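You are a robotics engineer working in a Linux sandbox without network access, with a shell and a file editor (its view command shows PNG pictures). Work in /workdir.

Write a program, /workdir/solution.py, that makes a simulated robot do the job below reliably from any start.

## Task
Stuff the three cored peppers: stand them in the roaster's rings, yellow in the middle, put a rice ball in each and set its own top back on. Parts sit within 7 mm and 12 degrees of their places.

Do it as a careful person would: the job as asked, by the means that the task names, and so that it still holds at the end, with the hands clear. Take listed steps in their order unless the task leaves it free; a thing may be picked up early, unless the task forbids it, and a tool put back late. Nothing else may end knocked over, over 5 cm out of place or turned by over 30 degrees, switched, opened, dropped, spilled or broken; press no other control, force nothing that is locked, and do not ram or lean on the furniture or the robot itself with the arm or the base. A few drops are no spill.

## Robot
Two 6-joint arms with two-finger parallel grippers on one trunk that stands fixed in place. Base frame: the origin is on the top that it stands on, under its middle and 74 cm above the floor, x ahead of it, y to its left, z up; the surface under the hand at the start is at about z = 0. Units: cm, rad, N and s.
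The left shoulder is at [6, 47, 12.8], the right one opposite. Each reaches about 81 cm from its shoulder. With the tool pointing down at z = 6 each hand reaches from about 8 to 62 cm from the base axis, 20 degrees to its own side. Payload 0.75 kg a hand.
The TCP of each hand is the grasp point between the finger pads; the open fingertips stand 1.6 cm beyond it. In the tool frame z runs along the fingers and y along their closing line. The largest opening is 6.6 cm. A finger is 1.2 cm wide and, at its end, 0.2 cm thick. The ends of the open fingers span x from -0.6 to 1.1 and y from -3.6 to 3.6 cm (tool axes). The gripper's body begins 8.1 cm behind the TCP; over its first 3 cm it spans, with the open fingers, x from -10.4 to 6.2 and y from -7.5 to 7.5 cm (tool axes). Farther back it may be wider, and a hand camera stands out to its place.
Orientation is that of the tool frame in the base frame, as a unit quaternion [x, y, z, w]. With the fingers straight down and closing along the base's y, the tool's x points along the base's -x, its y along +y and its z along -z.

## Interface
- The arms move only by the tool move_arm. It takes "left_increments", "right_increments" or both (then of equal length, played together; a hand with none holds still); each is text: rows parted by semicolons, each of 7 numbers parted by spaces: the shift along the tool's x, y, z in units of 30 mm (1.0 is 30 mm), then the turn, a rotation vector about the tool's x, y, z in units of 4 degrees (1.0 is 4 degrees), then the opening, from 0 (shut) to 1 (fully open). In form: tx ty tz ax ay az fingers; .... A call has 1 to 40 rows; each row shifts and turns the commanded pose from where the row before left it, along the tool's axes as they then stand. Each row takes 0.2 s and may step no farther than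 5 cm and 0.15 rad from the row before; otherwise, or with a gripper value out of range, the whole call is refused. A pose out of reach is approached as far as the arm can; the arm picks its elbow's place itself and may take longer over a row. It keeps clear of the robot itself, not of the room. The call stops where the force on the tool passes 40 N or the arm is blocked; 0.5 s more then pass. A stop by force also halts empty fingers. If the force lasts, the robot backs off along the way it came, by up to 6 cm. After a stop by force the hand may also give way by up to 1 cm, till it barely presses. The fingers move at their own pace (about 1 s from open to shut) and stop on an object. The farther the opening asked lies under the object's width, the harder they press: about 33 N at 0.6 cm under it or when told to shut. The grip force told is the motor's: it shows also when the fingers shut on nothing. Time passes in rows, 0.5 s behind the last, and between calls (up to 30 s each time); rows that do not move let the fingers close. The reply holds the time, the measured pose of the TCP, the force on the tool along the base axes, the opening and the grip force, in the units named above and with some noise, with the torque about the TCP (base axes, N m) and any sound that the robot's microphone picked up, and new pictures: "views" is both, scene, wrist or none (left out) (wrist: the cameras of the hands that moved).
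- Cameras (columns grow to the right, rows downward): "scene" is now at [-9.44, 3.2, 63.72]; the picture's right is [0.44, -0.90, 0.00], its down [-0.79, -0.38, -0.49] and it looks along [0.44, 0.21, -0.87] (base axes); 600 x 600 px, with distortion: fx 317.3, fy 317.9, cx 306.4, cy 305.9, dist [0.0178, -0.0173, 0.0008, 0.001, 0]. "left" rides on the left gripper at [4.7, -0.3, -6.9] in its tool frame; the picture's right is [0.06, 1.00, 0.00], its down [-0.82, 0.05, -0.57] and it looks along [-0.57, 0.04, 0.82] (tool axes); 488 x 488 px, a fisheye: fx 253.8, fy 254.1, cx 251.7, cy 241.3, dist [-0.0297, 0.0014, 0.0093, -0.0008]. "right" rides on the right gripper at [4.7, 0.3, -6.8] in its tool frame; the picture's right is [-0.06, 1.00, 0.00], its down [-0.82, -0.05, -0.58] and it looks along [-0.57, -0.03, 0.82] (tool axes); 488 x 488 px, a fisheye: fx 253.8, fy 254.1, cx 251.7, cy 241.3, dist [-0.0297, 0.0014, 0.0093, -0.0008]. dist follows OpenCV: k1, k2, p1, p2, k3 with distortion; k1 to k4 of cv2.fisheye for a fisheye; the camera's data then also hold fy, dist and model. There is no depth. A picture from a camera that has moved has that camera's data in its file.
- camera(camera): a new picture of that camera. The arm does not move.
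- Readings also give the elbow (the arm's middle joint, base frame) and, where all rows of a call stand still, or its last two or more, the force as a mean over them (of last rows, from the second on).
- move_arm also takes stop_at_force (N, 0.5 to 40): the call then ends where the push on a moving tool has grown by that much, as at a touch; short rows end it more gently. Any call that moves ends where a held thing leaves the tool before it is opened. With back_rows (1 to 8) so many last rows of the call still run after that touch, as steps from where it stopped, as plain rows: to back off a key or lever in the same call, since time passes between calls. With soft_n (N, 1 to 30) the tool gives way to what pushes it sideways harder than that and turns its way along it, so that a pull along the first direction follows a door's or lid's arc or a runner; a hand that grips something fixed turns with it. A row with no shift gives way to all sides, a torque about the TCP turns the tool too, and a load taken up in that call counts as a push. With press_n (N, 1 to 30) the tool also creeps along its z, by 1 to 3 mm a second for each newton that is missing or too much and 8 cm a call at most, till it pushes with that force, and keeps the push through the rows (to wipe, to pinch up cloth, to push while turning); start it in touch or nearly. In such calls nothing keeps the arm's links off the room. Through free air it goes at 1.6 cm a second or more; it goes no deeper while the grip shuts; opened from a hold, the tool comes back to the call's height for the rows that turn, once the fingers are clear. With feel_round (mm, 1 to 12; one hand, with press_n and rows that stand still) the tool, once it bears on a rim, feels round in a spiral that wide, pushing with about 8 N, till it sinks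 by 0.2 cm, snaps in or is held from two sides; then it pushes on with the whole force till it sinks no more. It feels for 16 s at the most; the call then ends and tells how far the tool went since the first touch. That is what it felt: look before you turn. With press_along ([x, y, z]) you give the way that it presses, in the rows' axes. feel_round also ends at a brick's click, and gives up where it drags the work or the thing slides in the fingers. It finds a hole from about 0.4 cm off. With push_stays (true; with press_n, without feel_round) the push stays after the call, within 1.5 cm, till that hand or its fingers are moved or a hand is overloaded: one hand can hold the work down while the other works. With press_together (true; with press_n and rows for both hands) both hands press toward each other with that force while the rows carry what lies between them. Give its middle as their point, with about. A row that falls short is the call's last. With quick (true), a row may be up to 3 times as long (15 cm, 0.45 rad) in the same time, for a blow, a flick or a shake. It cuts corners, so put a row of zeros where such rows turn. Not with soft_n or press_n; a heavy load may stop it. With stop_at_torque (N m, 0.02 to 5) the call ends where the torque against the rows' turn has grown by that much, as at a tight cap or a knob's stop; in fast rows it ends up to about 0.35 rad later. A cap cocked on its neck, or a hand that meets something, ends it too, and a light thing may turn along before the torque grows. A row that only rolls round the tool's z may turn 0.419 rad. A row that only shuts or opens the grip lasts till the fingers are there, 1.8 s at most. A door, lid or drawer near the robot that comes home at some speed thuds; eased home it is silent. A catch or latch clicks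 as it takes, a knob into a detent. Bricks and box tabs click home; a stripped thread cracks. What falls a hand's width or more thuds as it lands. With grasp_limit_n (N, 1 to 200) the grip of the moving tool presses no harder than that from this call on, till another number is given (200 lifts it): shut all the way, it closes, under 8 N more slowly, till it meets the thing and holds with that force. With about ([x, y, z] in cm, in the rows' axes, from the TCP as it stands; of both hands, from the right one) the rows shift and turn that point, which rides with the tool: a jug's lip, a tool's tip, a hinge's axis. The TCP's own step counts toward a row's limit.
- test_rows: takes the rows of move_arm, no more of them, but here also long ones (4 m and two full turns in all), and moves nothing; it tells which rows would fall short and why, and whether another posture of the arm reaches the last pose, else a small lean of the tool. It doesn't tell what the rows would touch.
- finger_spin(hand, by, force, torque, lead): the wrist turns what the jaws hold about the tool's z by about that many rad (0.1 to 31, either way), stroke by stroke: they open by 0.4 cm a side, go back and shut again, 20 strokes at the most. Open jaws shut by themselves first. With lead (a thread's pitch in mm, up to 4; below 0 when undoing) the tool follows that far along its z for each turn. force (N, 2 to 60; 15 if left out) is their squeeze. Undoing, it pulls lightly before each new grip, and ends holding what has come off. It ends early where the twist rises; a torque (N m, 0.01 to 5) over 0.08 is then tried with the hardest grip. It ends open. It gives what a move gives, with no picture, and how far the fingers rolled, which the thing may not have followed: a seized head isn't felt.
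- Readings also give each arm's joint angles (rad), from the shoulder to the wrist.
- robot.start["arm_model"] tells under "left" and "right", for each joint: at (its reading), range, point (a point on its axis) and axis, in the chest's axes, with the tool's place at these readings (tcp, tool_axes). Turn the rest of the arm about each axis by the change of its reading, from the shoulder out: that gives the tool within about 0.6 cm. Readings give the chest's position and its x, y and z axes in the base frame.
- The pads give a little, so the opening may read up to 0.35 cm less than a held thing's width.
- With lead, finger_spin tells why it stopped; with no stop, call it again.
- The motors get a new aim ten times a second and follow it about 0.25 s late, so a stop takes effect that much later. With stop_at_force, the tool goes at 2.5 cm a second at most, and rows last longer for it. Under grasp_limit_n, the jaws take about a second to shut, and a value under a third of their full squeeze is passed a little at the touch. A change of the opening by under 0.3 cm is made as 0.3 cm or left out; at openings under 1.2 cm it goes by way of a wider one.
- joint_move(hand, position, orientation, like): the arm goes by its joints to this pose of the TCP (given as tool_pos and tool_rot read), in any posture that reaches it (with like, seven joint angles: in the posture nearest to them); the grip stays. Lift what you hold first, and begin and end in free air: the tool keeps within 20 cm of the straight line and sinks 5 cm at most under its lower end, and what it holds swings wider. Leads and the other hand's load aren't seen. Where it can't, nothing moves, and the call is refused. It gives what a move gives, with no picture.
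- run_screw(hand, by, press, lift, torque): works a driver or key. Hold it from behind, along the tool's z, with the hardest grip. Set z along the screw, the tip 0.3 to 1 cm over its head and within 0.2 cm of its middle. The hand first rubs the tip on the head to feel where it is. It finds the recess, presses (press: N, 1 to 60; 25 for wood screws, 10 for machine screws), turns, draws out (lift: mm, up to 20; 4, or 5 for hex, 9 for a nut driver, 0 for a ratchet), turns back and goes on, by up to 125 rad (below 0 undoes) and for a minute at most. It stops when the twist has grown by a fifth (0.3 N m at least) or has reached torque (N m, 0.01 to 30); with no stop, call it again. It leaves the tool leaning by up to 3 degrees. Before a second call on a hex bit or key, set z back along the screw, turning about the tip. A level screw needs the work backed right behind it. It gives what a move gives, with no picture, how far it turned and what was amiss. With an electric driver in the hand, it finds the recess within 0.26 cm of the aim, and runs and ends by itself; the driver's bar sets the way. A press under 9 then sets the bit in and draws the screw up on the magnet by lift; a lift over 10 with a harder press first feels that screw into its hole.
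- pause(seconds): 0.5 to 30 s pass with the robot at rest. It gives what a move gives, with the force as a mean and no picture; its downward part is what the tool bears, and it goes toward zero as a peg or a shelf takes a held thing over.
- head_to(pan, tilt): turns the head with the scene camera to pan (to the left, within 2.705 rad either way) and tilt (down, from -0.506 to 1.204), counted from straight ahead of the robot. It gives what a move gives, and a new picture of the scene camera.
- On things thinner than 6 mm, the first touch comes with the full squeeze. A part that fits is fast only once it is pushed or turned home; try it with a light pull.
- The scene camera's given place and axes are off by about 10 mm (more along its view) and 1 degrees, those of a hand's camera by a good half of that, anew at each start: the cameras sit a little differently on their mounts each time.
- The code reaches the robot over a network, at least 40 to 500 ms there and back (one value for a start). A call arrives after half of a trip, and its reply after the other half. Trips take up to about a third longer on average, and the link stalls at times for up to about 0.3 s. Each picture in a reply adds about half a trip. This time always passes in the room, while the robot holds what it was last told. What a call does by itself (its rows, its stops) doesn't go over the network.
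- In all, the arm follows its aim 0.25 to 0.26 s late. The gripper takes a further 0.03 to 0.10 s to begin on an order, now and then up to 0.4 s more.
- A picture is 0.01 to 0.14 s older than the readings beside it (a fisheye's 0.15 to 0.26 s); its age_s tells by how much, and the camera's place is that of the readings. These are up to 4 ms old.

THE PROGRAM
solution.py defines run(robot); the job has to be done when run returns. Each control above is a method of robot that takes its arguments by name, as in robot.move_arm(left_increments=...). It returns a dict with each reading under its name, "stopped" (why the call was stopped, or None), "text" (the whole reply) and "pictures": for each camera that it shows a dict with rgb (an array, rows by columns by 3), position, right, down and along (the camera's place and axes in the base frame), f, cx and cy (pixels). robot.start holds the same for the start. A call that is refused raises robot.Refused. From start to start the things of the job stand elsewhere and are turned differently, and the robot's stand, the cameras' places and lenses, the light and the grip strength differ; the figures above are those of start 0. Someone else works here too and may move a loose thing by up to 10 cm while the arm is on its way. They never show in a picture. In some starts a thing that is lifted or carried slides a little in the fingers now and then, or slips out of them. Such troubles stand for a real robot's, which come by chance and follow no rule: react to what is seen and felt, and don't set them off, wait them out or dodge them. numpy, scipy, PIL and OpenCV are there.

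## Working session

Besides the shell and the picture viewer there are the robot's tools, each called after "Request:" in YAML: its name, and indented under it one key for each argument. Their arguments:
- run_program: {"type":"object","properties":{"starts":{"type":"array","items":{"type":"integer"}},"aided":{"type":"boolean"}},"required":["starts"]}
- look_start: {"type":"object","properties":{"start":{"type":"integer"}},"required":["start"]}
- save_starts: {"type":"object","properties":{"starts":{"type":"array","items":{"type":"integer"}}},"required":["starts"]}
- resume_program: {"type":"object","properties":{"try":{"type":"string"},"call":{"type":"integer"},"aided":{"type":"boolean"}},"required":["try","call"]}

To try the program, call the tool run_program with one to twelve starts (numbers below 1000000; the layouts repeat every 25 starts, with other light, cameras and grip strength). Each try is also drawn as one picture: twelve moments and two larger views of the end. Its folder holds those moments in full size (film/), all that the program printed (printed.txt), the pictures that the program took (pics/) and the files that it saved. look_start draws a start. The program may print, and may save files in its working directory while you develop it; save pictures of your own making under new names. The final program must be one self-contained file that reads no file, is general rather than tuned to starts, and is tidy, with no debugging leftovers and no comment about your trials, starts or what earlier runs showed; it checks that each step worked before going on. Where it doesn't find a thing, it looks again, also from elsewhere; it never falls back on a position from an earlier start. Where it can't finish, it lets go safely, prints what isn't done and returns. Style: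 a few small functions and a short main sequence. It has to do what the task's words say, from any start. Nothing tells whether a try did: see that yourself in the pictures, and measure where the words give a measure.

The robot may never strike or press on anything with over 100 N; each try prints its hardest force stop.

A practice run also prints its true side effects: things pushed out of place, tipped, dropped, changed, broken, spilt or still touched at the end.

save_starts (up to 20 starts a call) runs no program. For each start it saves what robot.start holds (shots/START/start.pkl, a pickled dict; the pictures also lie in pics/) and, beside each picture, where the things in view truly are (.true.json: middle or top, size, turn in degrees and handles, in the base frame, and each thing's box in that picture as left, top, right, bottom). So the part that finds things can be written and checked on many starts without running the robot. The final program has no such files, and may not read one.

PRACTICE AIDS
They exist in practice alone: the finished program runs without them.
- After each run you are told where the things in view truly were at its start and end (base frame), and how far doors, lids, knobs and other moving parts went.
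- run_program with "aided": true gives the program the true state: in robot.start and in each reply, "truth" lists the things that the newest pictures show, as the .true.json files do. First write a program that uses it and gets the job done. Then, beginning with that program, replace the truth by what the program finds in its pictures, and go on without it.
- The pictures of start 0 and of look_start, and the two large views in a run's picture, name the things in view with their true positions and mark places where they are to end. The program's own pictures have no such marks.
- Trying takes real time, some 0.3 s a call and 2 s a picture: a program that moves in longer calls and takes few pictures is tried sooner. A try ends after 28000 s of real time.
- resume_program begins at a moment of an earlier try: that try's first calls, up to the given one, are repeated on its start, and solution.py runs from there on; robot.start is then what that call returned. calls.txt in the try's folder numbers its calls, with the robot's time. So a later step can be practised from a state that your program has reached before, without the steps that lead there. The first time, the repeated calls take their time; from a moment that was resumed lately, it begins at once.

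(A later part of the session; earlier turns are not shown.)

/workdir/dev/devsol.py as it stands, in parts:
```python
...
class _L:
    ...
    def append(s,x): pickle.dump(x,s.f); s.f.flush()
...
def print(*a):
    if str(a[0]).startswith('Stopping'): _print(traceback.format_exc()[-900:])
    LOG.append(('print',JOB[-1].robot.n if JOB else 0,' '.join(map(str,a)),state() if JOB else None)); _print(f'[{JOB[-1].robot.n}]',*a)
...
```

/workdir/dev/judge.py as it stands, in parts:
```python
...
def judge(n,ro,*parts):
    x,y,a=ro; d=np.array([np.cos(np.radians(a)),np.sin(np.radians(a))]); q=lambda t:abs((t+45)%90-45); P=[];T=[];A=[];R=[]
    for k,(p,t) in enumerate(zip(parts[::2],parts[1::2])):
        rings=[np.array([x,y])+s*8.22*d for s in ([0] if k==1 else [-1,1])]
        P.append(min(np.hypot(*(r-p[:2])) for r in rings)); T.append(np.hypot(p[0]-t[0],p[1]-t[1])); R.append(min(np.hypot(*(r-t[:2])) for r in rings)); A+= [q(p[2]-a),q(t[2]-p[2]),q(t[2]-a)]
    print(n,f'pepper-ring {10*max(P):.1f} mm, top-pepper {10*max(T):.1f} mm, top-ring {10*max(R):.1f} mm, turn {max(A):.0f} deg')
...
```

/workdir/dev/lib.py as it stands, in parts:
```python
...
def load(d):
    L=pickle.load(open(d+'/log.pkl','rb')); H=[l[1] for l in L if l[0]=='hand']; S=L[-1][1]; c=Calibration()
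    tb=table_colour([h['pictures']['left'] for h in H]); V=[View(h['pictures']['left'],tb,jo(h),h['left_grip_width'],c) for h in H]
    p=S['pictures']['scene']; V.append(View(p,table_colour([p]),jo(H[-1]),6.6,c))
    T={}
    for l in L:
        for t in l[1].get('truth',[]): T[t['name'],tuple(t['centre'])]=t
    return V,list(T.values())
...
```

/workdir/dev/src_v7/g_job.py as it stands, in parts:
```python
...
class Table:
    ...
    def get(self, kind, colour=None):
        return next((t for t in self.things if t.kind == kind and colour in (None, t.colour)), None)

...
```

```bash
cd /workdir/dev; cat > j29.py <<'E'
from judge import judge
judge(210,(39.2,19.6,-96),(39.7,27.9,83),(39.7,27.8,-97),(39.1,19.6,-98),(38.9,19.6,-9),(38.5,11.5,-5),(38.7,11.6,174))
judge(211,(27.4,21.9,9),(19.3,20.6,99),(19.4,20.6,10),(27.2,21.9,98),(27.0,22.2,-79),(35.4,23.1,-81),(35.4,23.1,-170))
judge(212,(35.8,28.5,-12),(43.8,26.8,-12),(43.7,26.6,-104),(35.8,28.5,167),(35.8,28.5,73),(28.0,30.1,-101),(28.0,30.1,-102))
judge(213,(31.2,16.2,-89),(31.3,8.1,-179),(31.3,8.2,93),(31.2,16.2,-177),(31.1,16.1,-177),(31.2,24.5,91),(31.0,24.5,0))
judge(214,(25.2,19.4,-6),(33.4,18.9,84),(33.4,18.9,-97),(25.2,19.8,-5),(25.3,20.0,83),(17.1,20.6,85),(17.0,20.6,-5))
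judge(215,(33.3,13.8,16),(41.2,16.1,-75),(41.0,16.3,14),(33.2,14.2,-74),(33.1,14.3,105),(25.4,11.6,16),(25.4,11.6,-164))
judge(216,(15.6,19.6,16),(23.4,21.9,-73),(23.2,22.1,106),(15.5,19.7,105),(15.6,19.8,102),(7.7,17.7,106),(7.7,17.6,16))
judge(217,(40.3,15.2,-74),(37.7,23.1,-164),(37.7,23.0,-164),(40.1,15.2,17),(40.1,15.3,105),(42.6,7.5,-163),(42.7,7.5,107))
judge(218,(31.1,9.7,5),(22.7,9.3,-176),(22.7,9.3,97),(31.2,9.9,-84),(31.1,9.8,2),(39.3,10.4,5),(39.2,10.4,-175))
judge(219,(23.0,21.1,-122),(18.5,14.2,-123),(18.5,14.3,-34),(22.9,21.2,147),(22.9,21.2,152),(27.2,28.2,-32),(27.2,28.3,-121))
E
python j29.py; echo ----; cat fin.py; echo ----; cat fin2.py; ls ../runs/029_start210 ../runs/029_start210/film; ls ../runs/029_start210/pics | wc -l; head -20 ../runs/029_start210/calls.txt
```

```text
210 pepper-ring 3.8 mm, top-pepper 2.2 mm, top-ring 4.0 mm, turn 3 deg
211 pepper-ring 2.0 mm, top-pepper 3.6 mm, top-ring 5.0 mm, turn 3 deg
212 pepper-ring 2.6 mm, top-pepper 2.2 mm, top-ring 2.6 mm, turn 5 deg
213 pepper-ring 1.6 mm, top-pepper 2.0 mm, top-ring 2.2 mm, turn 2 deg
214 pepper-ring 4.0 mm, top-pepper 2.2 mm, top-ring 6.1 mm, turn 2 deg
215 pepper-ring 4.1 mm, top-pepper 2.8 mm, top-ring 5.4 mm, turn 2 deg
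216 pepper-ring 3.7 mm, top-pepper 2.8 mm, top-ring 3.8 mm, turn 4 deg
217 pepper-ring 3.3 mm, top-pepper 1.0 mm, top-ring 3.5 mm, turn 2 deg
218 pepper-ring 3.8 mm, top-pepper 1.4 mm, top-ring 3.8 mm, turn 4 deg
219 pepper-ring 2.0 mm, top-pepper 1.0 mm, top-ring 2.8 mm, turn 5 deg
----
import json,glob,sys,cv2,numpy as np
sys.path.insert(0,'/workdir/dev')
from common import proj
RO={80:(39,14.6,-68),81:(34.7,10.9,-170),82:(32.4,19.7,-158),83:(32.7,29.3,0),84:(32,15.5,-90),85:(39.2,19.6,-96),86:(27.4,21.9,9),87:(35.9,28.5,-12),88:(31.2,16.2,-89),89:(25.2,19.4,-6)}
PL={80:(39.7,-8),81:(24,-7),82:(35,0),83:(38,-3),84:(25,-6),85:(33,-6),86:(28,-10),87:(27,6),88:(21,-8),89:(33,-5)}
tiles=[]
for s,(x,y,a) in RO.items():
    F=sorted(glob.glob(f'023_start{s}/pics/*_left.json')); C=[json.load(open(f)) for f in F]
    def aim(c): p,d=np.array(c['position']),np.array(c['along']); return (p+d*(2-p[2])/d[2])[:2]
    k=max(i for i,c in enumerate(C) if c['position'][2]<12.5 and np.hypot(*(np.array(c['position'][:2])-PL[s]))<13 and c['position'][1]<PL[s][1]+9)
    for j in (k+6,):
        im=cv2.convertScaleAbs(cv2.imread(F[j][:-4]+'png'),alpha=1.35); im=cv2.resize(im,(380,380),interpolation=cv2.INTER_AREA)
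        cv2.putText(im,f'{s}/{F[j][-13:-10]}',(4,18),0,.6,(255,255,255),2); tiles.append(im)
tiles+=[tiles[0]*0]*2
cv2.imwrite('/workdir/dev/t.png',np.vstack([np.hstack(tiles[i:i+4]) for i in (0,4,8)]))
----
import glob,cv2,numpy as np
def tile(s,n,back):
    F=[f for f in sorted(glob.glob(f'023_start{s}/pics/*_left.png')) if int(f[-12:-9])<=n]; f=F[-1-back]
    im=cv2.resize(cv2.convertScaleAbs(cv2.imread(f),alpha=1.25),(310,310),interpolation=cv2.INTER_AREA); cv2.putText(im,f'{s}/{f[-12:-9]}',(4,18),0,.6,(255,255,255),2); return im
T=[tile(80,259,1),tile(80,259,2),tile(81,274,1),tile(86,252,1),tile(86,252,2),
   tile(80,344,5),tile(82,258,5),tile(84,290,5),tile(85,320,5),tile(81,110,5),
   tile(80,344,4),tile(82,258,4),tile(87,80,5),tile(87,80,4),tile(89,165,5)]
cv2.imwrite('/workdir/dev/t.png',np.vstack([np.hstack(T[i:i+5]) for i in (0,5,10)]))
../runs/029_start210:
calls.txt
film
film.png
pics
printed.txt
solution.py

../runs/029_start210/film:
00_0s.png
01_46s.png
02_76s.png
03_140s.png
04_202s.png
05_286s.png
06_354s.png
07_489s.png
08_674s.png
09_848s.png
10_943s.png
11_1085s.png
274
1 1.2 s joint_move
2 2.0 s joint_move
3 8.6 s move_arm
4 9.6 s move_arm
5 15.2 s move_arm
6 16.2 s move_arm
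7 19.1 s move_arm
8 20.1 s move_arm
9 23.1 s move_arm
10 24.1 s move_arm
11 30.6 s move_arm
12 31.6 s move_arm
13 38.0 s move_arm
14 39.0 s move_arm
15 45.9 s move_arm
16 46.9 s move_arm
17 53.5 s move_arm
18 54.5 s move_arm
19 60.2 s move_arm
20 61.2 s move_arm
```

View /workdir/runs/029_start210/film.png

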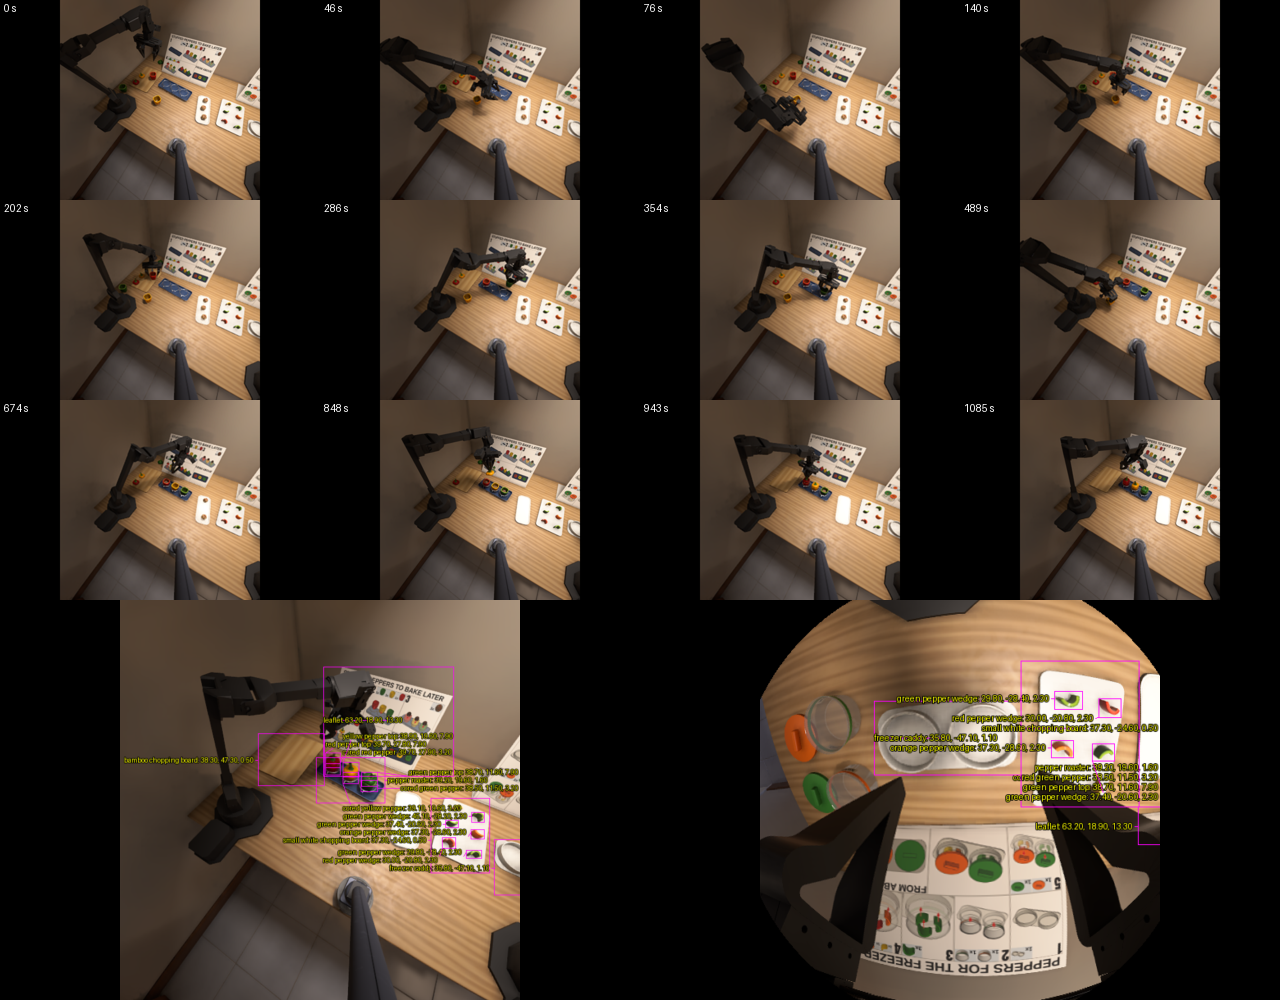

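```bash
cd /workdir/runs; cat > ../dev/fin3.py <<'E'
import json,glob,sys,cv2,numpy as np
PL={210:(33,-6),211:(28.5,-10),212:(27,6),213:(21,-8.6),214:(33,-5.5),215:(36,-5.3),216:(27.2,1.2),217:(28.4,-9.5),218:(27,-6.2),219:(33.2,-5.8)}
tiles=[]
for s in PL:
    F=sorted(glob.glob(f'029_start{s}/pics/*_left.json')); C=[json.load(open(f)) for f in F]
    k=max(i for i,c in enumerate(C) if c['position'][2]<12.5 and np.hypot(*(np.array(c['position'][:2])-PL[s]))<13 and c['position'][1]<PL[s][1]+9)
    for j in (k+6,):
        im=cv2.convertScaleAbs(cv2.imread(F[j][:-4]+'png'),alpha=1.35); im=cv2.resize(im,(380,380),interpolation=cv2.INTER_AREA)
        cv2.putText(im,f'{s}/{F[j][-13:-10]}',(4,18),0,.6,(255,255,255),2); tiles.append(im)
tiles+=[tiles[0]*0]*2
cv2.imwrite('/workdir/dev/t.png',np.vstack([np.hstack(tiles[i:i+4]) for i in (0,4,8)]))
E
python ../dev/fin3.py; for s in 210 212 216 219; do echo $s; cat 029_start$s/printed.txt; done; sed -n 60,75p 029_start210/calls.txt; cmp 029_start210/solution.py ../solution.py && echo same
```

```text
210
Looking again: the yellow pepper is not where it was
Looking again: the arm stopped: stopped in row 14 (left hand): the held thing left the tool; the commanded pose is now the measured one
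Looking again: the roaster is not where it was
Done.
212
Looking again: the roaster is not where it was
Done.
216
Looking again: the arm does not follow
Done.
219
Looking again: the pictures of the round do not agree
Looking again: the green pepper has slid in the fingers
Done.
60 195.6 s move_arm
61 196.9 s move_arm
62 197.9 s move_arm
63 200.1 s move_arm
64 201.1 s move_arm
65 202.1 s move_arm
66 205.2 s move_arm
67 207.6 s move_arm
68 208.6 s move_arm
69 213.7 s move_arm
70 214.7 s move_arm
71 221.0 s move_arm
72 222.0 s move_arm
73 224.5 s move_arm
74 225.5 s move_arm
75 226.7 s move_arm
same
```

View /workdir/dev/t.png

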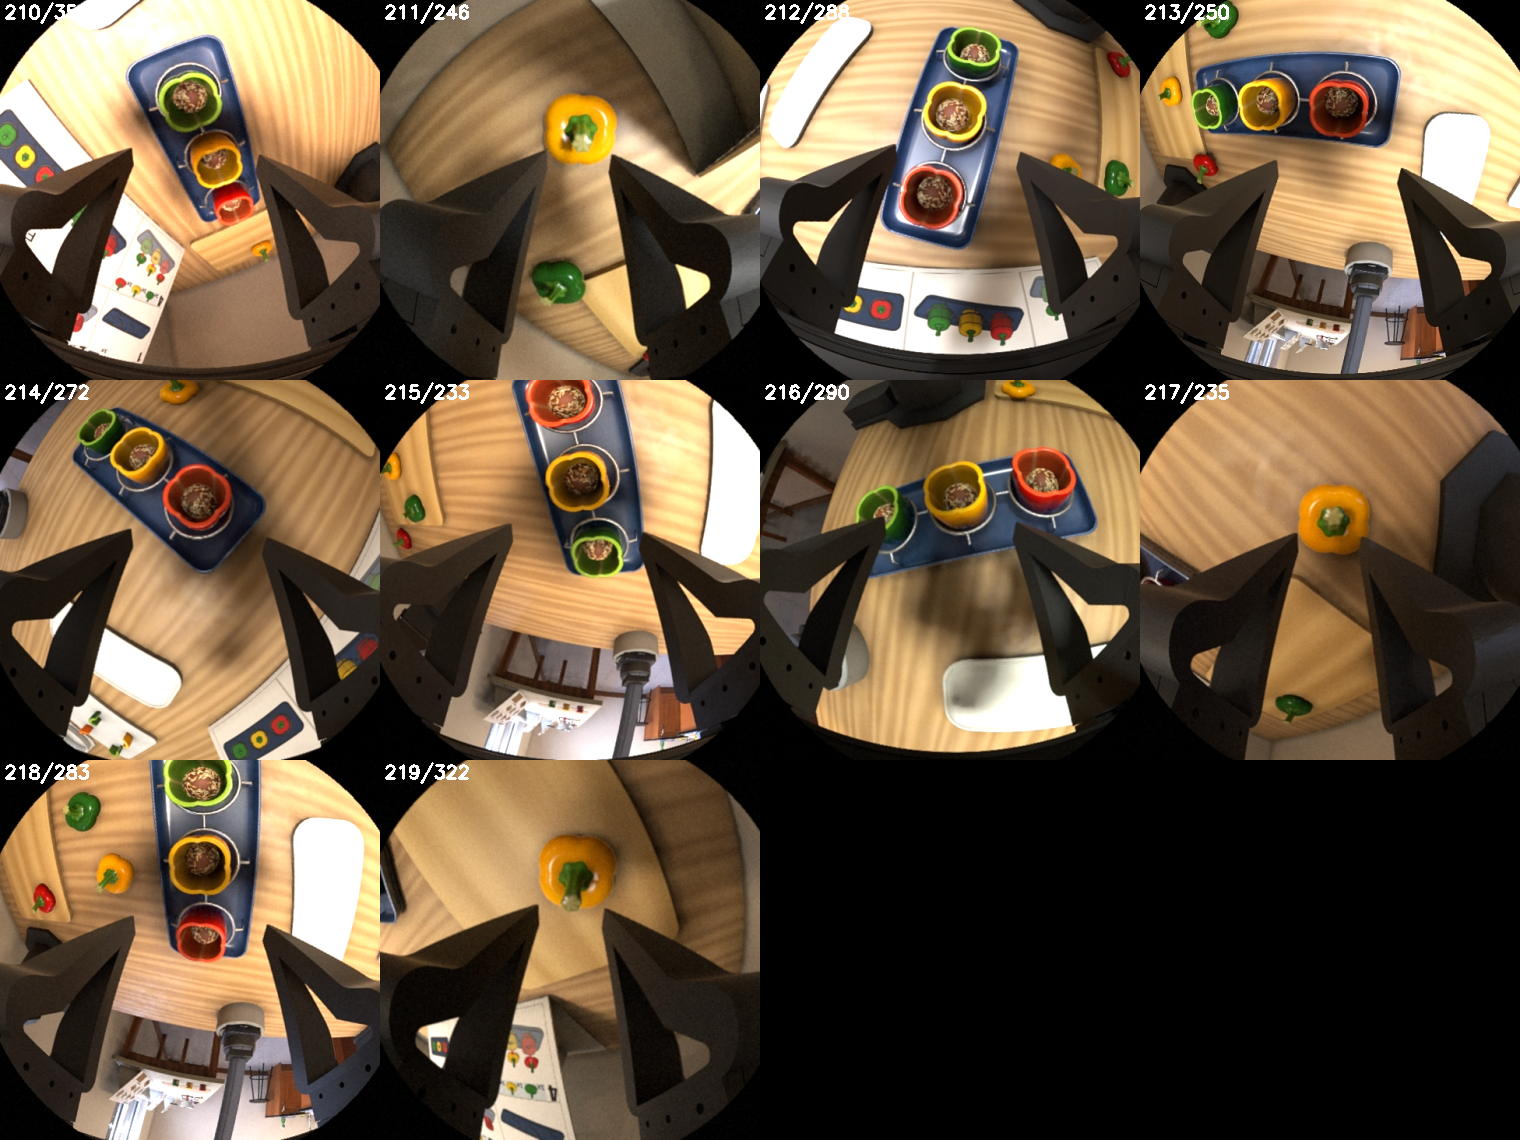

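```bash
cd /workdir/runs; cat > ../dev/fin4.py <<'E'
import glob,cv2,numpy as np
def tile(s,n,back):
    F=[f for f in sorted(glob.glob(f'029_start{s}/pics/*_left.png')) if int(f[-12:-9])<=n]; f=F[-1-back]
    im=cv2.resize(cv2.convertScaleAbs(cv2.imread(f),alpha=1.25),(310,310),interpolation=cv2.INTER_AREA); cv2.putText(im,f'{s}/{f[-12:-9]}',(4,18),0,.6,(255,255,255),2); return im
T=[tile(s,n,b) for s,n in ((211,246),(217,235),(219,322)) for b in (1,2,3)]
cv2.imwrite('/workdir/dev/t.png',np.vstack([np.hstack(T[i:i+3]) for i in (0,3,6)]))
E
python ../dev/fin4.py; for s in 210 212 216 219; do echo $s; ls 029_start$s/pics | grep scene.png | tr '\n' ' '; echo; grep -v "move_arm$" 029_start$s/calls.txt | tr '\n' ';' | cut -c1-1500; echo; done; grep -n "does not follow" -B28 -A6 ../solution.py | sed -n 1,90p
```

```text
210
000_scene.png 038_scene.png 073_scene.png 197_scene.png 377_scene.png 
1 1.2 s joint_move;2 2.0 s joint_move;27 84.1 s camera;37 131.6 s test_rows;55 177.7 s camera;57 183.0 s test_rows;83 243.5 s test_rows;111 318.5 s test_rows;139 374.1 s test_rows;153 408.6 s joint_move;164 436.7 s camera;173 475.1 s test_rows;196 530.2 s test_rows;229 618.4 s test_rows;256 675.2 s test_rows;284 731.4 s test_rows;310 785.1 s test_rows;332 847.7 s camera;352 896.1 s test_rows;385 971.2 s test_rows;

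212
000_scene.png 038_scene.png 120_scene.png 
1 2.3 s joint_move;2 3.1 s joint_move;27 86.0 s camera;43 156.6 s test_rows;71 224.1 s test_rows;93 289.3 s camera;110 332.6 s test_rows;134 383.4 s test_rows;167 460.5 s test_rows;194 517.3 s test_rows;223 573.5 s test_rows;250 628.5 s test_rows;277 688.3 s test_rows;312 782.6 s test_rows;

216
000_scene.png 038_scene.png 080_scene.png 
1 1.1 s joint_move;2 1.9 s joint_move;27 86.1 s camera;43 165.4 s test_rows;49 177.6 s joint_move;59 212.0 s camera;61 216.6 s test_rows;91 282.3 s test_rows;116 342.3 s test_rows;117 342.5 s test_rows;118 342.8 s test_rows;119 343.0 s test_rows;147 417.0 s test_rows;175 478.7 s test_rows;200 533.0 s test_rows;224 580.6 s test_rows;253 635.8 s test_rows;281 707.6 s test_rows;282 707.8 s test_rows;283 708.0 s test_rows;284 708.3 s test_rows;285 708.5 s test_rows;286 708.7 s test_rows;287 708.9 s test_rows;288 709.1 s test_rows;289 709.3 s test_rows;290 709.5 s test_rows;291 709.7 s test_rows;292 709.9 s test_rows;293 710.1 s test_rows;294 710.3 s test_rows;295 710.5 s test_rows;296 710.7 s test_rows;297 710.9 s test_rows;298 711.1 s test_rows;331 797.2 s test_rows;

219
000_scene.png 038_scene.png 075_scene.png 154_scene.png 
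1 1.1 s joint_move;2 1.9 s joint_move;27 84.4 s camera;55 199.3 s camera;64 247.6 s test_rows;67 258.3 s test_rows;92 319.3 s test_rows;123 413.1 s camera;140 450.8 s test_rows;168 516.4 s test_rows;194 583.4 s test_rows;220 643.0 s test_rows;249 696.9 s test_rows;277 759.2 s test_rows;304 823.8 s test_rows;336 905.6 s test_rows;

1167-    def tool(self):
1168-        return self.calibration.tool(self.joints)
1169-
1170-    @property
1171-    def width(self):
1172-        return self.reply['left_grip_width']
1173-
1174-    def rows(self, commands):
1175-        poses = tool_pose(np.array([self.command, *commands]))
1176-        steps = [step_between(a, b) / np.repeat([3, 4 * DEG], 3) for a, b in zip(poses, poses[1:])]
1177-        return '; '.join(' '.join(f'{v:.5f}' for v in (*step, self.opening / FULL_OPENING)) for step in steps)
1178-
1179-    def send(self, commands, **options):
1180-        for first in range(0, len(commands), 40):
1181-            part = commands[first:first + 40]
1182-            self.reply = self.robot.move_arm(left_increments=self.rows(part), **options)
1183-            self.command = part[-1]
1184-            hitch = self.reply['stopped'] or next((key for key in self.reply if 'out of reach' in key), None)
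1185-            if hitch:
1186-                self.command, self.sense, self.adrift = self.joints, np.zeros(6), True
1187-                raise Trouble(f'the arm stopped: {hitch}')
1188-
1189-    def follow(self, path, pace=2.5):
1190-        """Go through these postures, at most pace cm a row; each joint is led by its friction's play."""
1191-        here = self.joints
1192-        bias = self.command - here - friction_play(here) * self.sense
1193-        if (abs(bias) > 1.8 * MOST_SAG).any():
1194-            self.command, self.sense, self.adrift = here, np.zeros(6), True
1195:            raise Trouble('the arm does not follow')
1196-        bias = np.clip(bias, -MOST_SAG, MOST_SAG)
1197-        path = np.array([here, *path])
1198-        travel = np.maximum(norm(np.diff(tool_pose(path)[:, :3, 3], axis=0), axis=1) / pace,
1199-                            abs(np.diff(path, axis=0)).sum(1) / (0.04 * pace))
1200-        travel = np.r_[0, np.cumsum(travel + 1e-9)]
1201-        marks = np.linspace(0, travel[-1], int(travel[-1]) + 2)
```

View /workdir/dev/t.png

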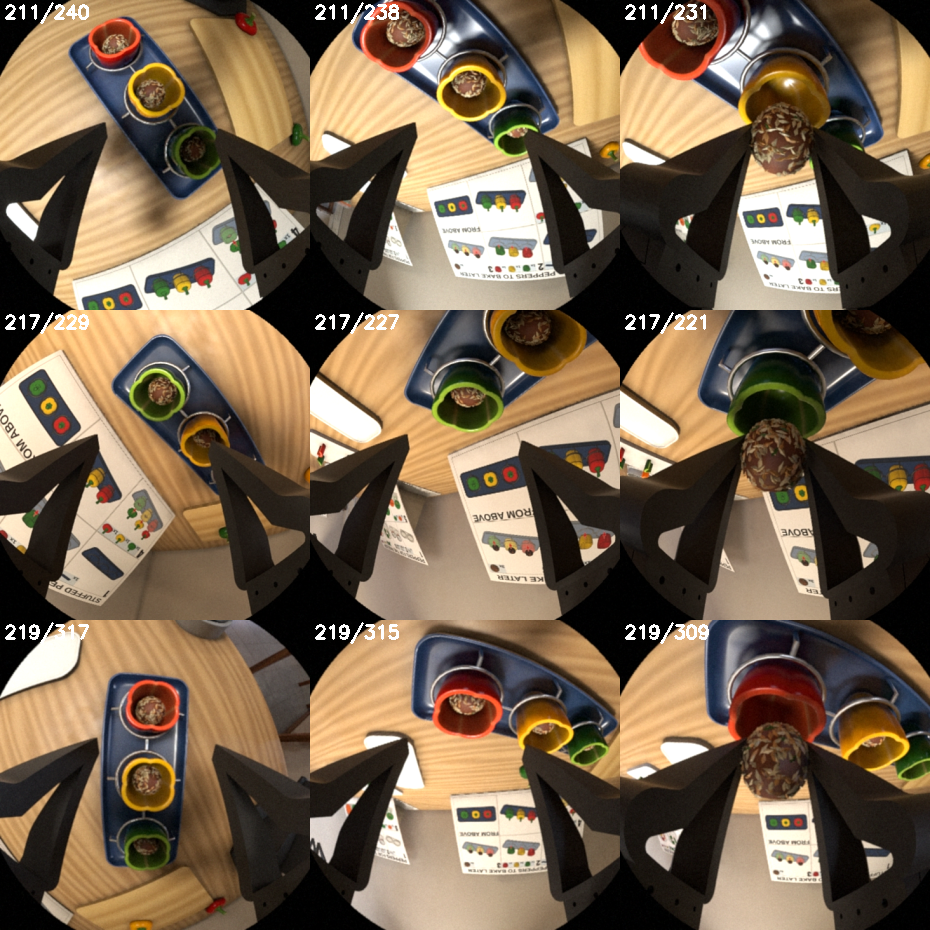

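```bash
cd /workdir/runs; cat > ../dev/fin5.py <<'E'
import glob,cv2,json,numpy as np
def show(f,s):
    im=cv2.resize(cv2.convertScaleAbs(cv2.imread(f),alpha=1.25),(250,250),interpolation=cv2.INTER_AREA); cv2.putText(im,f'{s}/{f[-12:-9]}',(4,18),0,.6,(255,255,255),2); return im
def row(s,lo,hi,n=6,last=True):
    F=[f for f in sorted(glob.glob(f'029_start{s}/pics/*_left.png')) if lo<=int(f[-12:-9])<=hi]
    print(s,[(f[-12:-9],np.round(json.load(open(f[:-3]+'json'))['position']).astype(int).tolist()) for f in F][-14:])
    F=F[-n:]
    T=[show(f,s) for f in F]; T+=[T[0]*0]*(n-len(T)); return np.hstack(T)
R=[row(217,180,204),row(210,39,73),row(210,160,197),row(216,55,80),row(219,125,154)]
cv2.imwrite('/workdir/dev/t.png',np.vstack(R))
E
python ../dev/fin5.py; sed -n 40,60p 029_start216/calls.txt
```

```text
217 [('181', [26, -4, 9]), ('185', [26, -4, 13]), ('187', [38, 17, 23]), ('189', [36, 19, 16]), ('192', [36, 19, 15]), ('198', [36, 19, 19]), ('200', [43, 11, 22])]
210 [('042', [62, 54, 19]), ('046', [49, 48, 13]), ('049', [59, 45, 19]), ('055', [18, 29, 17]), ('062', [15, 31, 26]), ('065', [27, 19, 26]), ('067', [40, 36, 19]), ('070', [44, 28, 26]), ('072', [35, 13, 26])]
210 [('160', [34, 12, 13]), ('165', [35, 12, 17]), ('167', [44, 12, 19]), ('173', [16, 35, 17]), ('176', [16, 35, 12]), ('180', [16, 35, 16]), ('187', [22, 32, 26]), ('190', [34, 19, 26]), ('192', [47, 37, 19]), ('194', [47, 24, 25]), ('196', [32, 7, 22])]
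216 [('058', [3, 54, 27]), ('067', [3, 47, 26]), ('070', [22, 55, 23]), ('074', [7, 64, 26]), ('077', [20, 27, 25]), ('079', [11, 12, 25])]
219 [('128', [32, 32, 5]), ('132', [31, 32, 10]), ('136', [29, 15, 20]), ('139', [13, 12, 17]), ('144', [10, 15, 27]), ('146', [33, 22, 25]), ('148', [24, 7, 27]), ('150', [28, 13, 26]), ('153', [15, 26, 27])]
40 153.7 s move_arm
41 154.8 s move_arm
42 163.4 s move_arm
43 165.4 s test_rows
44 167.2 s move_arm
45 168.7 s move_arm
46 170.2 s move_arm
47 175.5 s move_arm
48 176.6 s move_arm
49 177.6 s joint_move
50 182.1 s move_arm
51 183.1 s move_arm
52 192.0 s move_arm
53 194.4 s move_arm
54 195.5 s move_arm
55 203.3 s move_arm
56 204.4 s move_arm
57 210.7 s move_arm
58 211.8 s move_arm
59 212.0 s camera
60 214.8 s move_arm
```

View /workdir/dev/t.png

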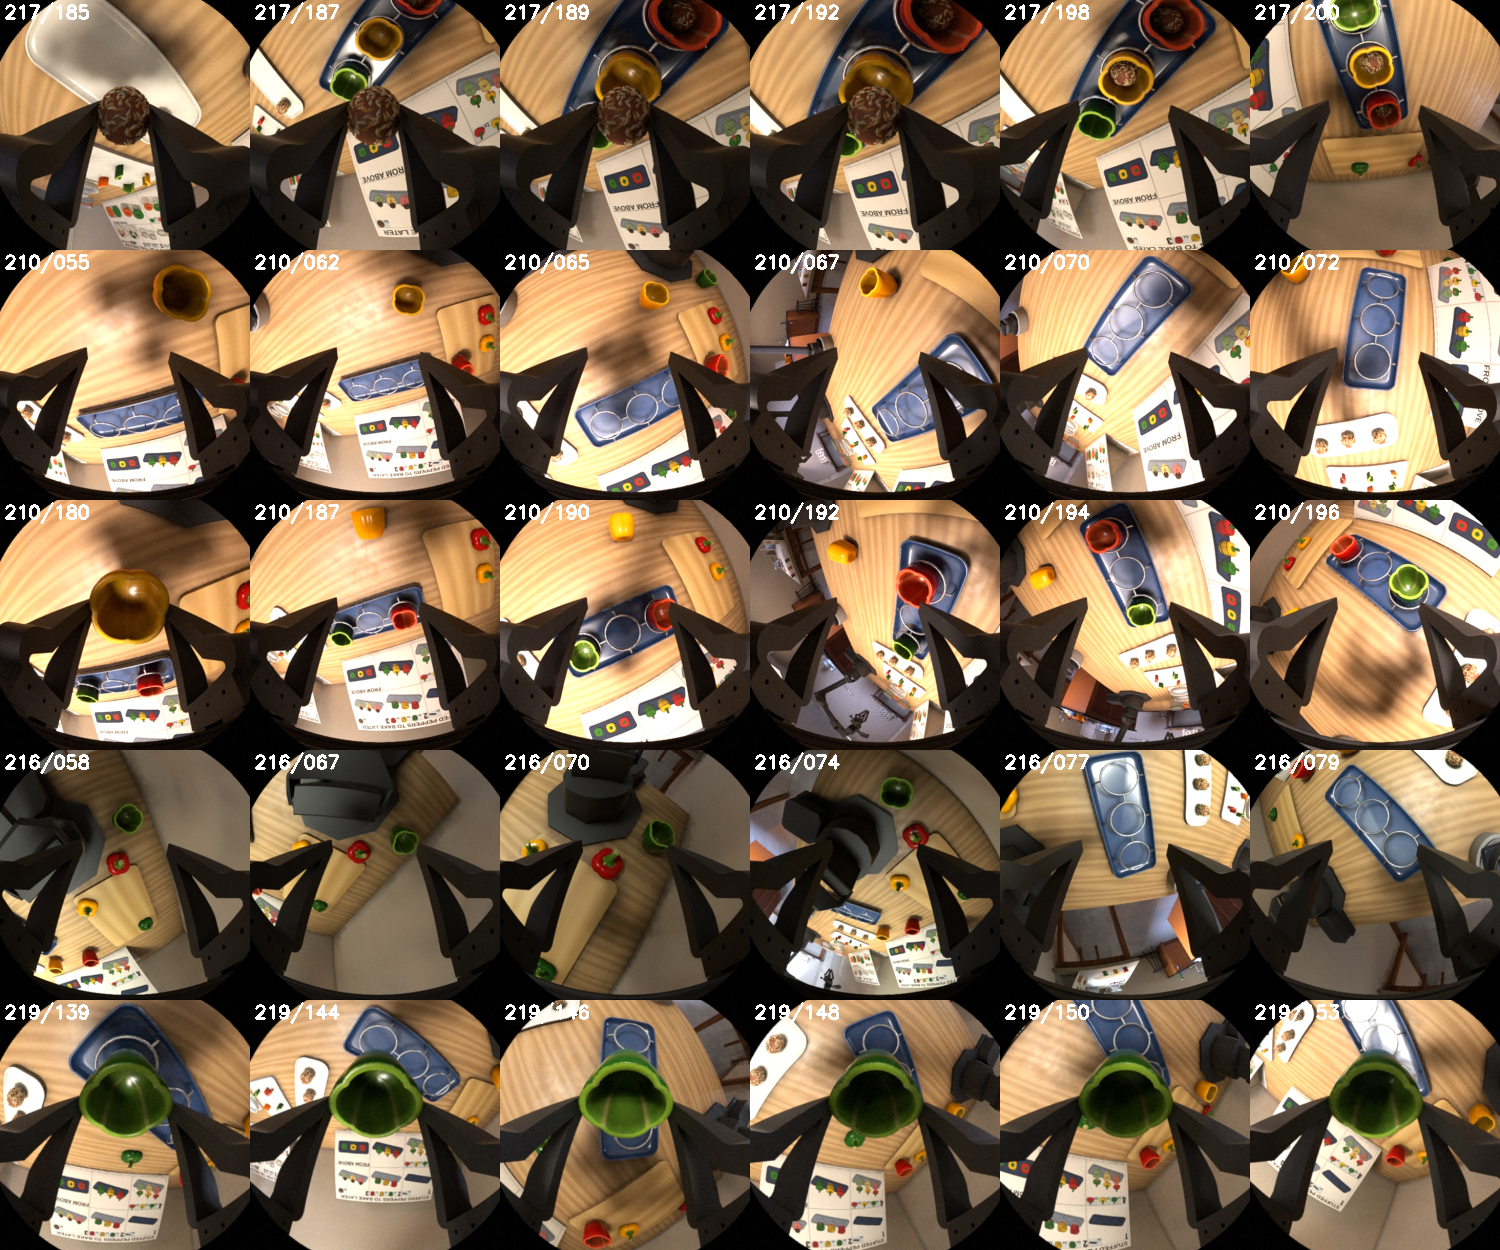

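```bash
cd /workdir/runs; ls 029_start216/film; python - <<'E'
import glob,json,numpy as np,cv2
F=[f for f in sorted(glob.glob('029_start216/pics/*_left.png')) if 39<=int(f[-12:-9])<=70]
T=[]
for f in F:
    c=json.load(open(f[:-3]+'json')); print(f[-12:-9],np.round(c['position'],1),np.round(c['along'],2),{k:v for k,v in c.items() if k in('time','age_s')})
    im=cv2.resize(cv2.convertScaleAbs(cv2.imread(f),alpha=2.0),(370,370),interpolation=cv2.INTER_AREA); cv2.putText(im,f[-12:-9],(4,18),0,.6,(255,255,255),2); T.append(im)
T=T[:8]; T+=[T[0]*0]*(8-len(T))
cv2.imwrite('/workdir/dev/t.png',np.vstack([np.hstack(T[:4]),np.hstack(T[4:])]))
E
grep -n "MOST_SAG =" ../solution.py; sed -n 1140,1330p ../solution.py
```

```text
00_0s.png
01_32s.png
02_77s.png
03_113s.png
04_151s.png
05_203s.png
06_291s.png
07_371s.png
08_461s.png
09_569s.png
10_792s.png
11_917s.png
041 [45.7 30.9 17.9] [-0.6  -0.21 -0.77] {'age_s': 0.199}
044 [35.1 33.5 17.7] [ 0.49 -0.45 -0.75] {'age_s': 0.194}
047 [35.5 22.5 15.4] [ 0.39  0.77 -0.51] {'age_s': 0.178}
051 [14.4 61.9 22.2] [-0.62 -0.21 -0.76] {'age_s': 0.2}
054 [21.1 54.7 15.5] [-0.74  0.61 -0.29] {'age_s': 0.197}
058 [ 3.1 54.4 27.4] [ 0.52  0.15 -0.84] {'age_s': 0.197}
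067 [ 2.9 47.2 26. ] [ 0.45  0.51 -0.73] {'age_s': 0.204}
070 [22.  55.4 22.7] [-0.29  0.24 -0.93] {'age_s': 0.205}
1143:MOST_SAG = np.array([0.035, 0.045, 0.07, 0.035, 0.045, 0.035])
# ---------------------------------------------------------------- moving the arm

JOINT_SCATTER = np.array([0.0025, 0.0035, 0.004, 0.0033, 0.004, 0.004])
MOST_SAG = np.array([0.035, 0.045, 0.07, 0.035, 0.045, 0.035])


def friction_play(joints):
    """How far each joint trails its command; the shoulder's friction grows with its load."""
    load = abs(np.sin(joints[1] + 0.2) + 0.7 * np.sin(joints[1] + joints[2]))
    return np.array([0.002, 0.003 + 0.006 * load, 0.005, 0.0022, 0.0024, 0.0025])


class Arm:
    """The left arm, led along joint paths with its friction allowed for."""

    def __init__(self, robot):
        self.robot, self.reply = robot, robot.start
        self.calibration = Calibration()
        self.opening = FULL_OPENING
        self.command, self.sense = self.joints, np.zeros(6)
        self.adrift = True

    @property
    def joints(self):
        return np.delete(self.reply['left_joint angles'], 2)

    @property
    def tool(self):
        return self.calibration.tool(self.joints)

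    @property
    def width(self):
        return self.reply['left_grip_width']

    def rows(self, commands):
        poses = tool_pose(np.array([self.command, *commands]))
        steps = [step_between(a, b) / np.repeat([3, 4 * DEG], 3) for a, b in zip(poses, poses[1:])]
        return '; '.join(' '.join(f'{v:.5f}' for v in (*step, self.opening / FULL_OPENING)) for step in steps)

    def send(self, commands, **options):
        for first in range(0, len(commands), 40):
            part = commands[first:first + 40]
            self.reply = self.robot.move_arm(left_increments=self.rows(part), **options)
            self.command = part[-1]
            hitch = self.reply['stopped'] or next((key for key in self.reply if 'out of reach' in key), None)
            if hitch:
                self.command, self.sense, self.adrift = self.joints, np.zeros(6), True
                raise Trouble(f'the arm stopped: {hitch}')

    def follow(self, path, pace=2.5):
        """Go through these postures, at most pace cm a row; each joint is led by its friction's play."""
        here = self.joints
        bias = self.command - here - friction_play(here) * self.sense
        if (abs(bias) > 1.8 * MOST_SAG).any():
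            self.command, self.sense, self.adrift = here, np.zeros(6), True
            raise Trouble('the arm does not follow')
        bias = np.clip(bias, -MOST_SAG, MOST_SAG)
        path = np.array([here, *path])
        travel = np.maximum(norm(np.diff(tool_pose(path)[:, :3, 3], axis=0), axis=1) / pace,
                            abs(np.diff(path, axis=0)).sum(1) / (0.04 * pace))
        travel = np.r_[0, np.cumsum(travel + 1e-9)]
        marks = np.linspace(0, travel[-1], int(travel[-1]) + 2)
        commands = []
        for posture in np.stack([np.interp(marks[1:], travel, joint) for joint in path.T], 1):
            running = abs(posture - here) > 0.0012
            self.sense = np.where(running, np.sign(posture - here), self.sense)
            here = np.where(running, posture, here)
            commands.append(here + bias + friction_play(here) * self.sense)
        self.send(commands + commands[-1:])

    def settle(self, tool, tries=4):
        """Correct what friction has left between tool and goal, with the joints whose move is worth its scatter."""
        scale, choices = np.repeat([1, 5], 3), np.array(list(itertools.product((0, 1), repeat=6)))
        for _ in range(tries):
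            here, miss = self.tool, scale * step_between(self.tool, tool)
            probes = self.calibration.tool(self.joints + 1e-4 * np.eye(6))
            slopes = np.transpose([scale * step_between(here, probe) for probe in probes]) / 1e-4
            steps = np.linalg.pinv(slopes * choices[:, None]) @ miss
            left = norm(steps @ slopes.T - miss, axis=1) ** 2 + choices @ (norm(slopes, axis=0) * JOINT_SCATTER) ** 2
            if left[0] < left.min() + 0.08 ** 2:
                break
            way = (tool - here)[:3, 3]
            if self.reply['left_ft_force'] @ way < -14 * norm(way):
                raise Trouble('the hand is up against something')
            self.follow([self.joints + steps[np.argmin(left)]])

    def slide(self, tool, pace=1.0):
        """Move the tool in a straight line."""
        start = self.tool
        step = step_between(start, tool)
        self.follow(self.calibration.joints(np.array([start @ twist(step * t) for t in np.linspace(0.2, 1, 5)])), pace)

    def travel(self, tool, space, pace=2.5):
        """Move the tool to a pose by a free way."""
        if self.adrift and space.clearance(self.joints) > 1.5:
            self.anchor()
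        self.follow(space.route(self.joints, self.calibration.joints(tool))[1:], pace)

    def reaches(self, tools, space):
        """Whether the robot would let the tool go to the first of these poses and on through the others."""
        postures = self.calibration.joints(np.array(tools))
        try:
            rows = self.rows([*space.route(self.joints, postures[0])[2::2], *postures[1:]])
        except Trouble:
            return False
        return not any('fall short' in key for key in self.robot.test_rows(left_increments=rows))

    def anchor(self):
        """Set the robot's commanded pose to the present one; the rows only ever shift it."""
        here = self.joints
        pose = tool_pose(here)
        self.reply = self.robot.joint_move(hand='left', position=pose[:3, 3].tolist(),
                                           orientation=Rotation.from_matrix(pose[:3, :3]).as_quat().tolist(),
                                           like=np.insert(here, 2, 0).tolist())
        self.command, self.sense, self.adrift = here, np.zeros(6), False

    def set_opening(self, opening, **options):
        self.opening = min(opening, FULL_OPENING)
        self.send([self.command] * 4, **options)

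    def picture(self):
        self.send([self.command] * 2, views='wrist')
        return self.reply['pictures']['left']


# ---------------------------------------------------------------- knowing the table

# Tool poses (x, y, z, then yaw, pitch and lean in degrees) that show the arm's work area from many sides.
ROUND = [shift(x, y, z) @ turn(Z, yaw * DEG) @ turn(Y, pitch * DEG) @ turn(X, lean * DEG) @ DOWN
         for x, y, z, yaw, pitch, lean in (
             (41, 31, 20, -90, 30, 0), (27, 46, 18, -120, 20, -20), (27, 52, 19, -75, 30, -10),
             (41, 51, 20, -90, 20, 20), (47, 46, 17, 10, -10, 0), (49, 45, 20, 150, 20, 0),
             (25, 14, 15, 105, 40, 0), (38, 5, 17, 90, 30, 10), (22, 4, 20, -15, 20, -30),
             (12, 17, 21, -75, 10, 10), (12, 20, 18, 150, 40, -30), (29, 8, 19, -180, 20, -10))]
# How far a thing may be from where it is expected (shift and turn), at rest and between the fingers.
NEARBY = {'pepper': np.array([0.5, 0.5, 0.1, 0.03, 0.03, 0.3]), 'top': np.array([0.5, 0.5, 0.1, 0.03, 0.03, 0.3]),
          'ball': np.array([0.5, 0.5, 0.04, 1e-3, 1e-3, 1e-3]), 'roaster': np.array([1, 1, 0.03, 0.003, 0.003, 0.2])}
IN_HAND = {'pepper': np.array([0.3, 0.15, 0.3, 0.08, 0.15, 0.1]), 'top': np.array([0.12, 0.08, 0.12, 0.08, 0.1, 0.15]),
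           'ball': np.array([0.2, 0.2, 0.1, 1e-3, 1e-3, 1e-3])}


def squared(grip, hold):
    """A held thing's pose in the tool frame, once the pads have turned its sides square to them."""
    axis = (grip @ hold.axis)[:3, 2]
    pose = shift(*PAD) @ twist(np.r_[0, 0, 0, np.cross(axis, axis * [1, 0, 1])]) @ shift(*-PAD) @ grip
    return shift(y=-(pose @ hold.axis)[1, 3]) @ pose


class Table:
    """What is known about the things on the table, and the looking that keeps it true."""

    def __init__(self, robot):
        self.robot, self.arm = robot, Arm(robot)
        self.things, self.room, self.round_views = [], [], []
        self.tint, self.scene_tint, self.scene_nudge = None, None, np.zeros(6)
        self.held, self.grip, self.rounds = None, None, 0

    def get(self, kind, colour=None):
        return next((t for t in self.things if t.kind == kind and colour in (None, t.colour)), None)

    def cover_of(self, pepper):
        """The top that lies on this pepper, if any."""
        mouth = moved(pepper.pose, np.array([[0, 0, PEPPER_HEIGHT + 0.7]]))
        tops = [t for t in self.things if t.kind == 'top' and t is not self.held]
        return next((top for top in tops if norm(top.middle - mouth) < 2.5), None)

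    def space(self, opening=None, ignoring=None):
        """The arm's surroundings, for the present opening and load unless told otherwise."""
        roaster = self.get('roaster')
        in_pan = ignoring not in (None, self.held) and ignoring.over(roaster) and ignoring.middle[2] < 5
        low = [s for t in self.things if t not in (self.held, ignoring)
               for s in ([solid(part, t.pose) for part in ROASTER_PARTS] if in_pan and t is roaster else t.solids)]
        load = None
        if self.held and self.held is not ignoring:
            spheres = LOAD_SPHERES[self.held.kind]
            load = np.c_[moved(self.grip, spheres[:, :3]), spheres[:, 3]]
        return Space(self.arm.calibration, self.room + [HEAD_POLE], low, opening or self.arm.width, load)

    def look(self):
        picture = self.arm.picture()
        if self.held:
            self.held.pose = self.arm.tool @ self.grip
        return View(picture, self.tint, self.arm.joints, self.arm.width, self.arm.calibration)

    def overview(self):
        picture = self.robot.camera(camera='scene')['pictures']['scene']
        if self.scene_tint is None:
            self.scene_tint = table_colour([picture])
        view = View(picture, self.scene_tint, self.arm.joints, self.arm.width, self.arm.calibration)
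        view.nudge = self.scene_nudge
        view.place(self.arm.calibration)
```

View /workdir/dev/t.png

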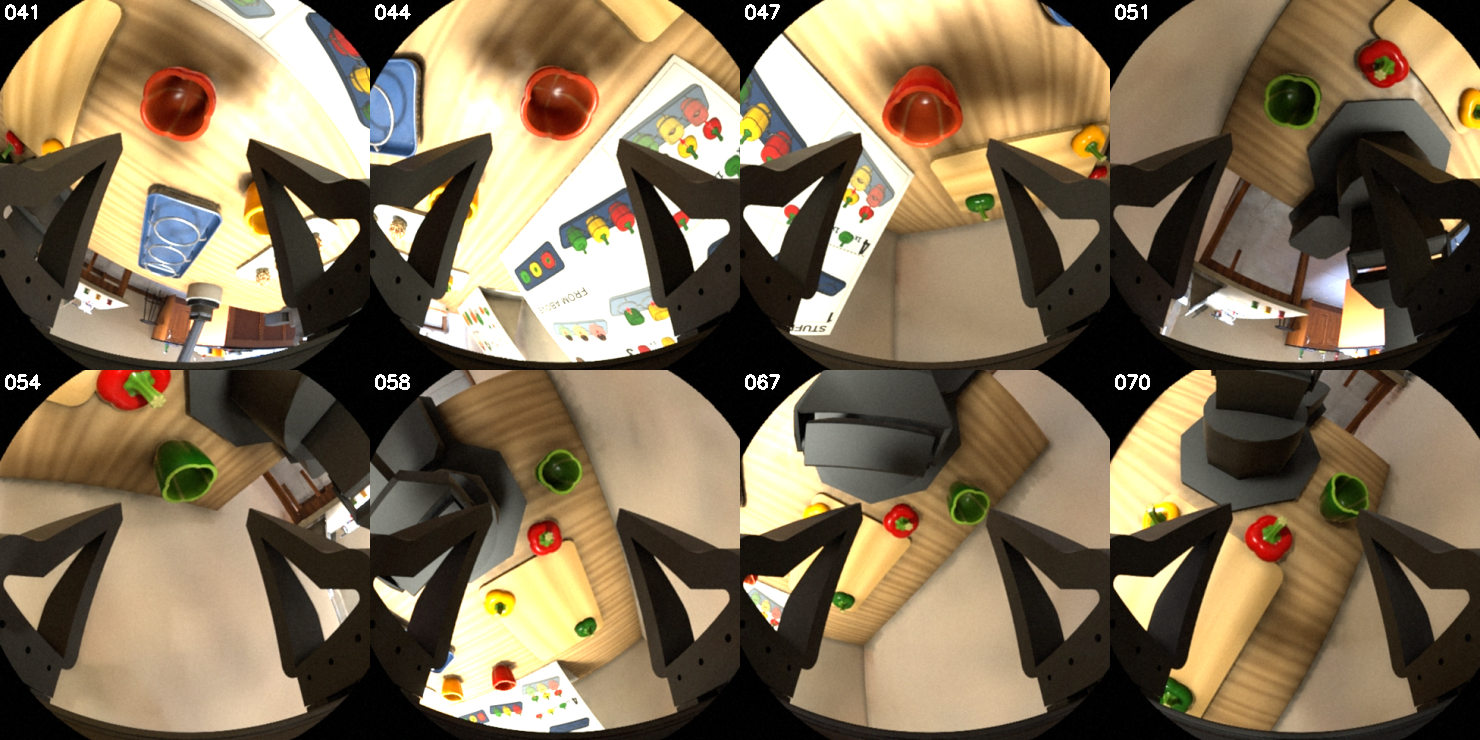

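```bash
cd /workdir; cp solution.py dev/final_029.py; cat > solution.py <<'E'
import numpy as np
def run(robot):
    s = robot.start
    for k in ('time', 'stopped', 'left_tool_pos', 'left_tool_rot', 'left_ft_force', 'left_wrist_torque', 'left_joint angles', 'left_elbow', 'left_grip_width'):
        print(k, s.get(k))
    print([k for k in s if not k.startswith(('left', 'right'))])
E
sed -n 28,50p runs/029_start216/calls.txt; ls runs/029_start216/pics | sed -n 70,110p | tr '\n' ' '
```

```text
28 104.5 s move_arm
29 105.6 s move_arm
30 112.6 s move_arm
31 113.6 s move_arm
32 121.3 s move_arm
33 122.3 s move_arm
34 131.2 s move_arm
35 133.4 s move_arm
36 134.5 s move_arm
37 141.4 s move_arm
38 142.4 s move_arm
39 151.3 s move_arm
40 153.7 s move_arm
41 154.8 s move_arm
42 163.4 s move_arm
43 165.4 s test_rows
44 167.2 s move_arm
45 168.7 s move_arm
46 170.2 s move_arm
47 175.5 s move_arm
48 176.6 s move_arm
49 177.6 s joint_move
50 182.1 s move_arm
112_left.png 114_left.json 114_left.png 119_left.json 119_left.png 123_left.json 123_left.png 126_left.json 126_left.png 129_left.json 129_left.png 131_left.json 131_left.png 134_left.json 134_left.png 140_left.json 140_left.png 142_left.json 142_left.png 151_left.json 151_left.png 154_left.json 154_left.png 158_left.json 158_left.png 161_left.json 161_left.png 168_left.json 168_left.png 174_left.json 174_left.png 177_left.json 177_left.png 181_left.json 181_left.png 189_left.json 189_left.png 193_left.json 193_left.png 195_left.json 195_left.png 
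```

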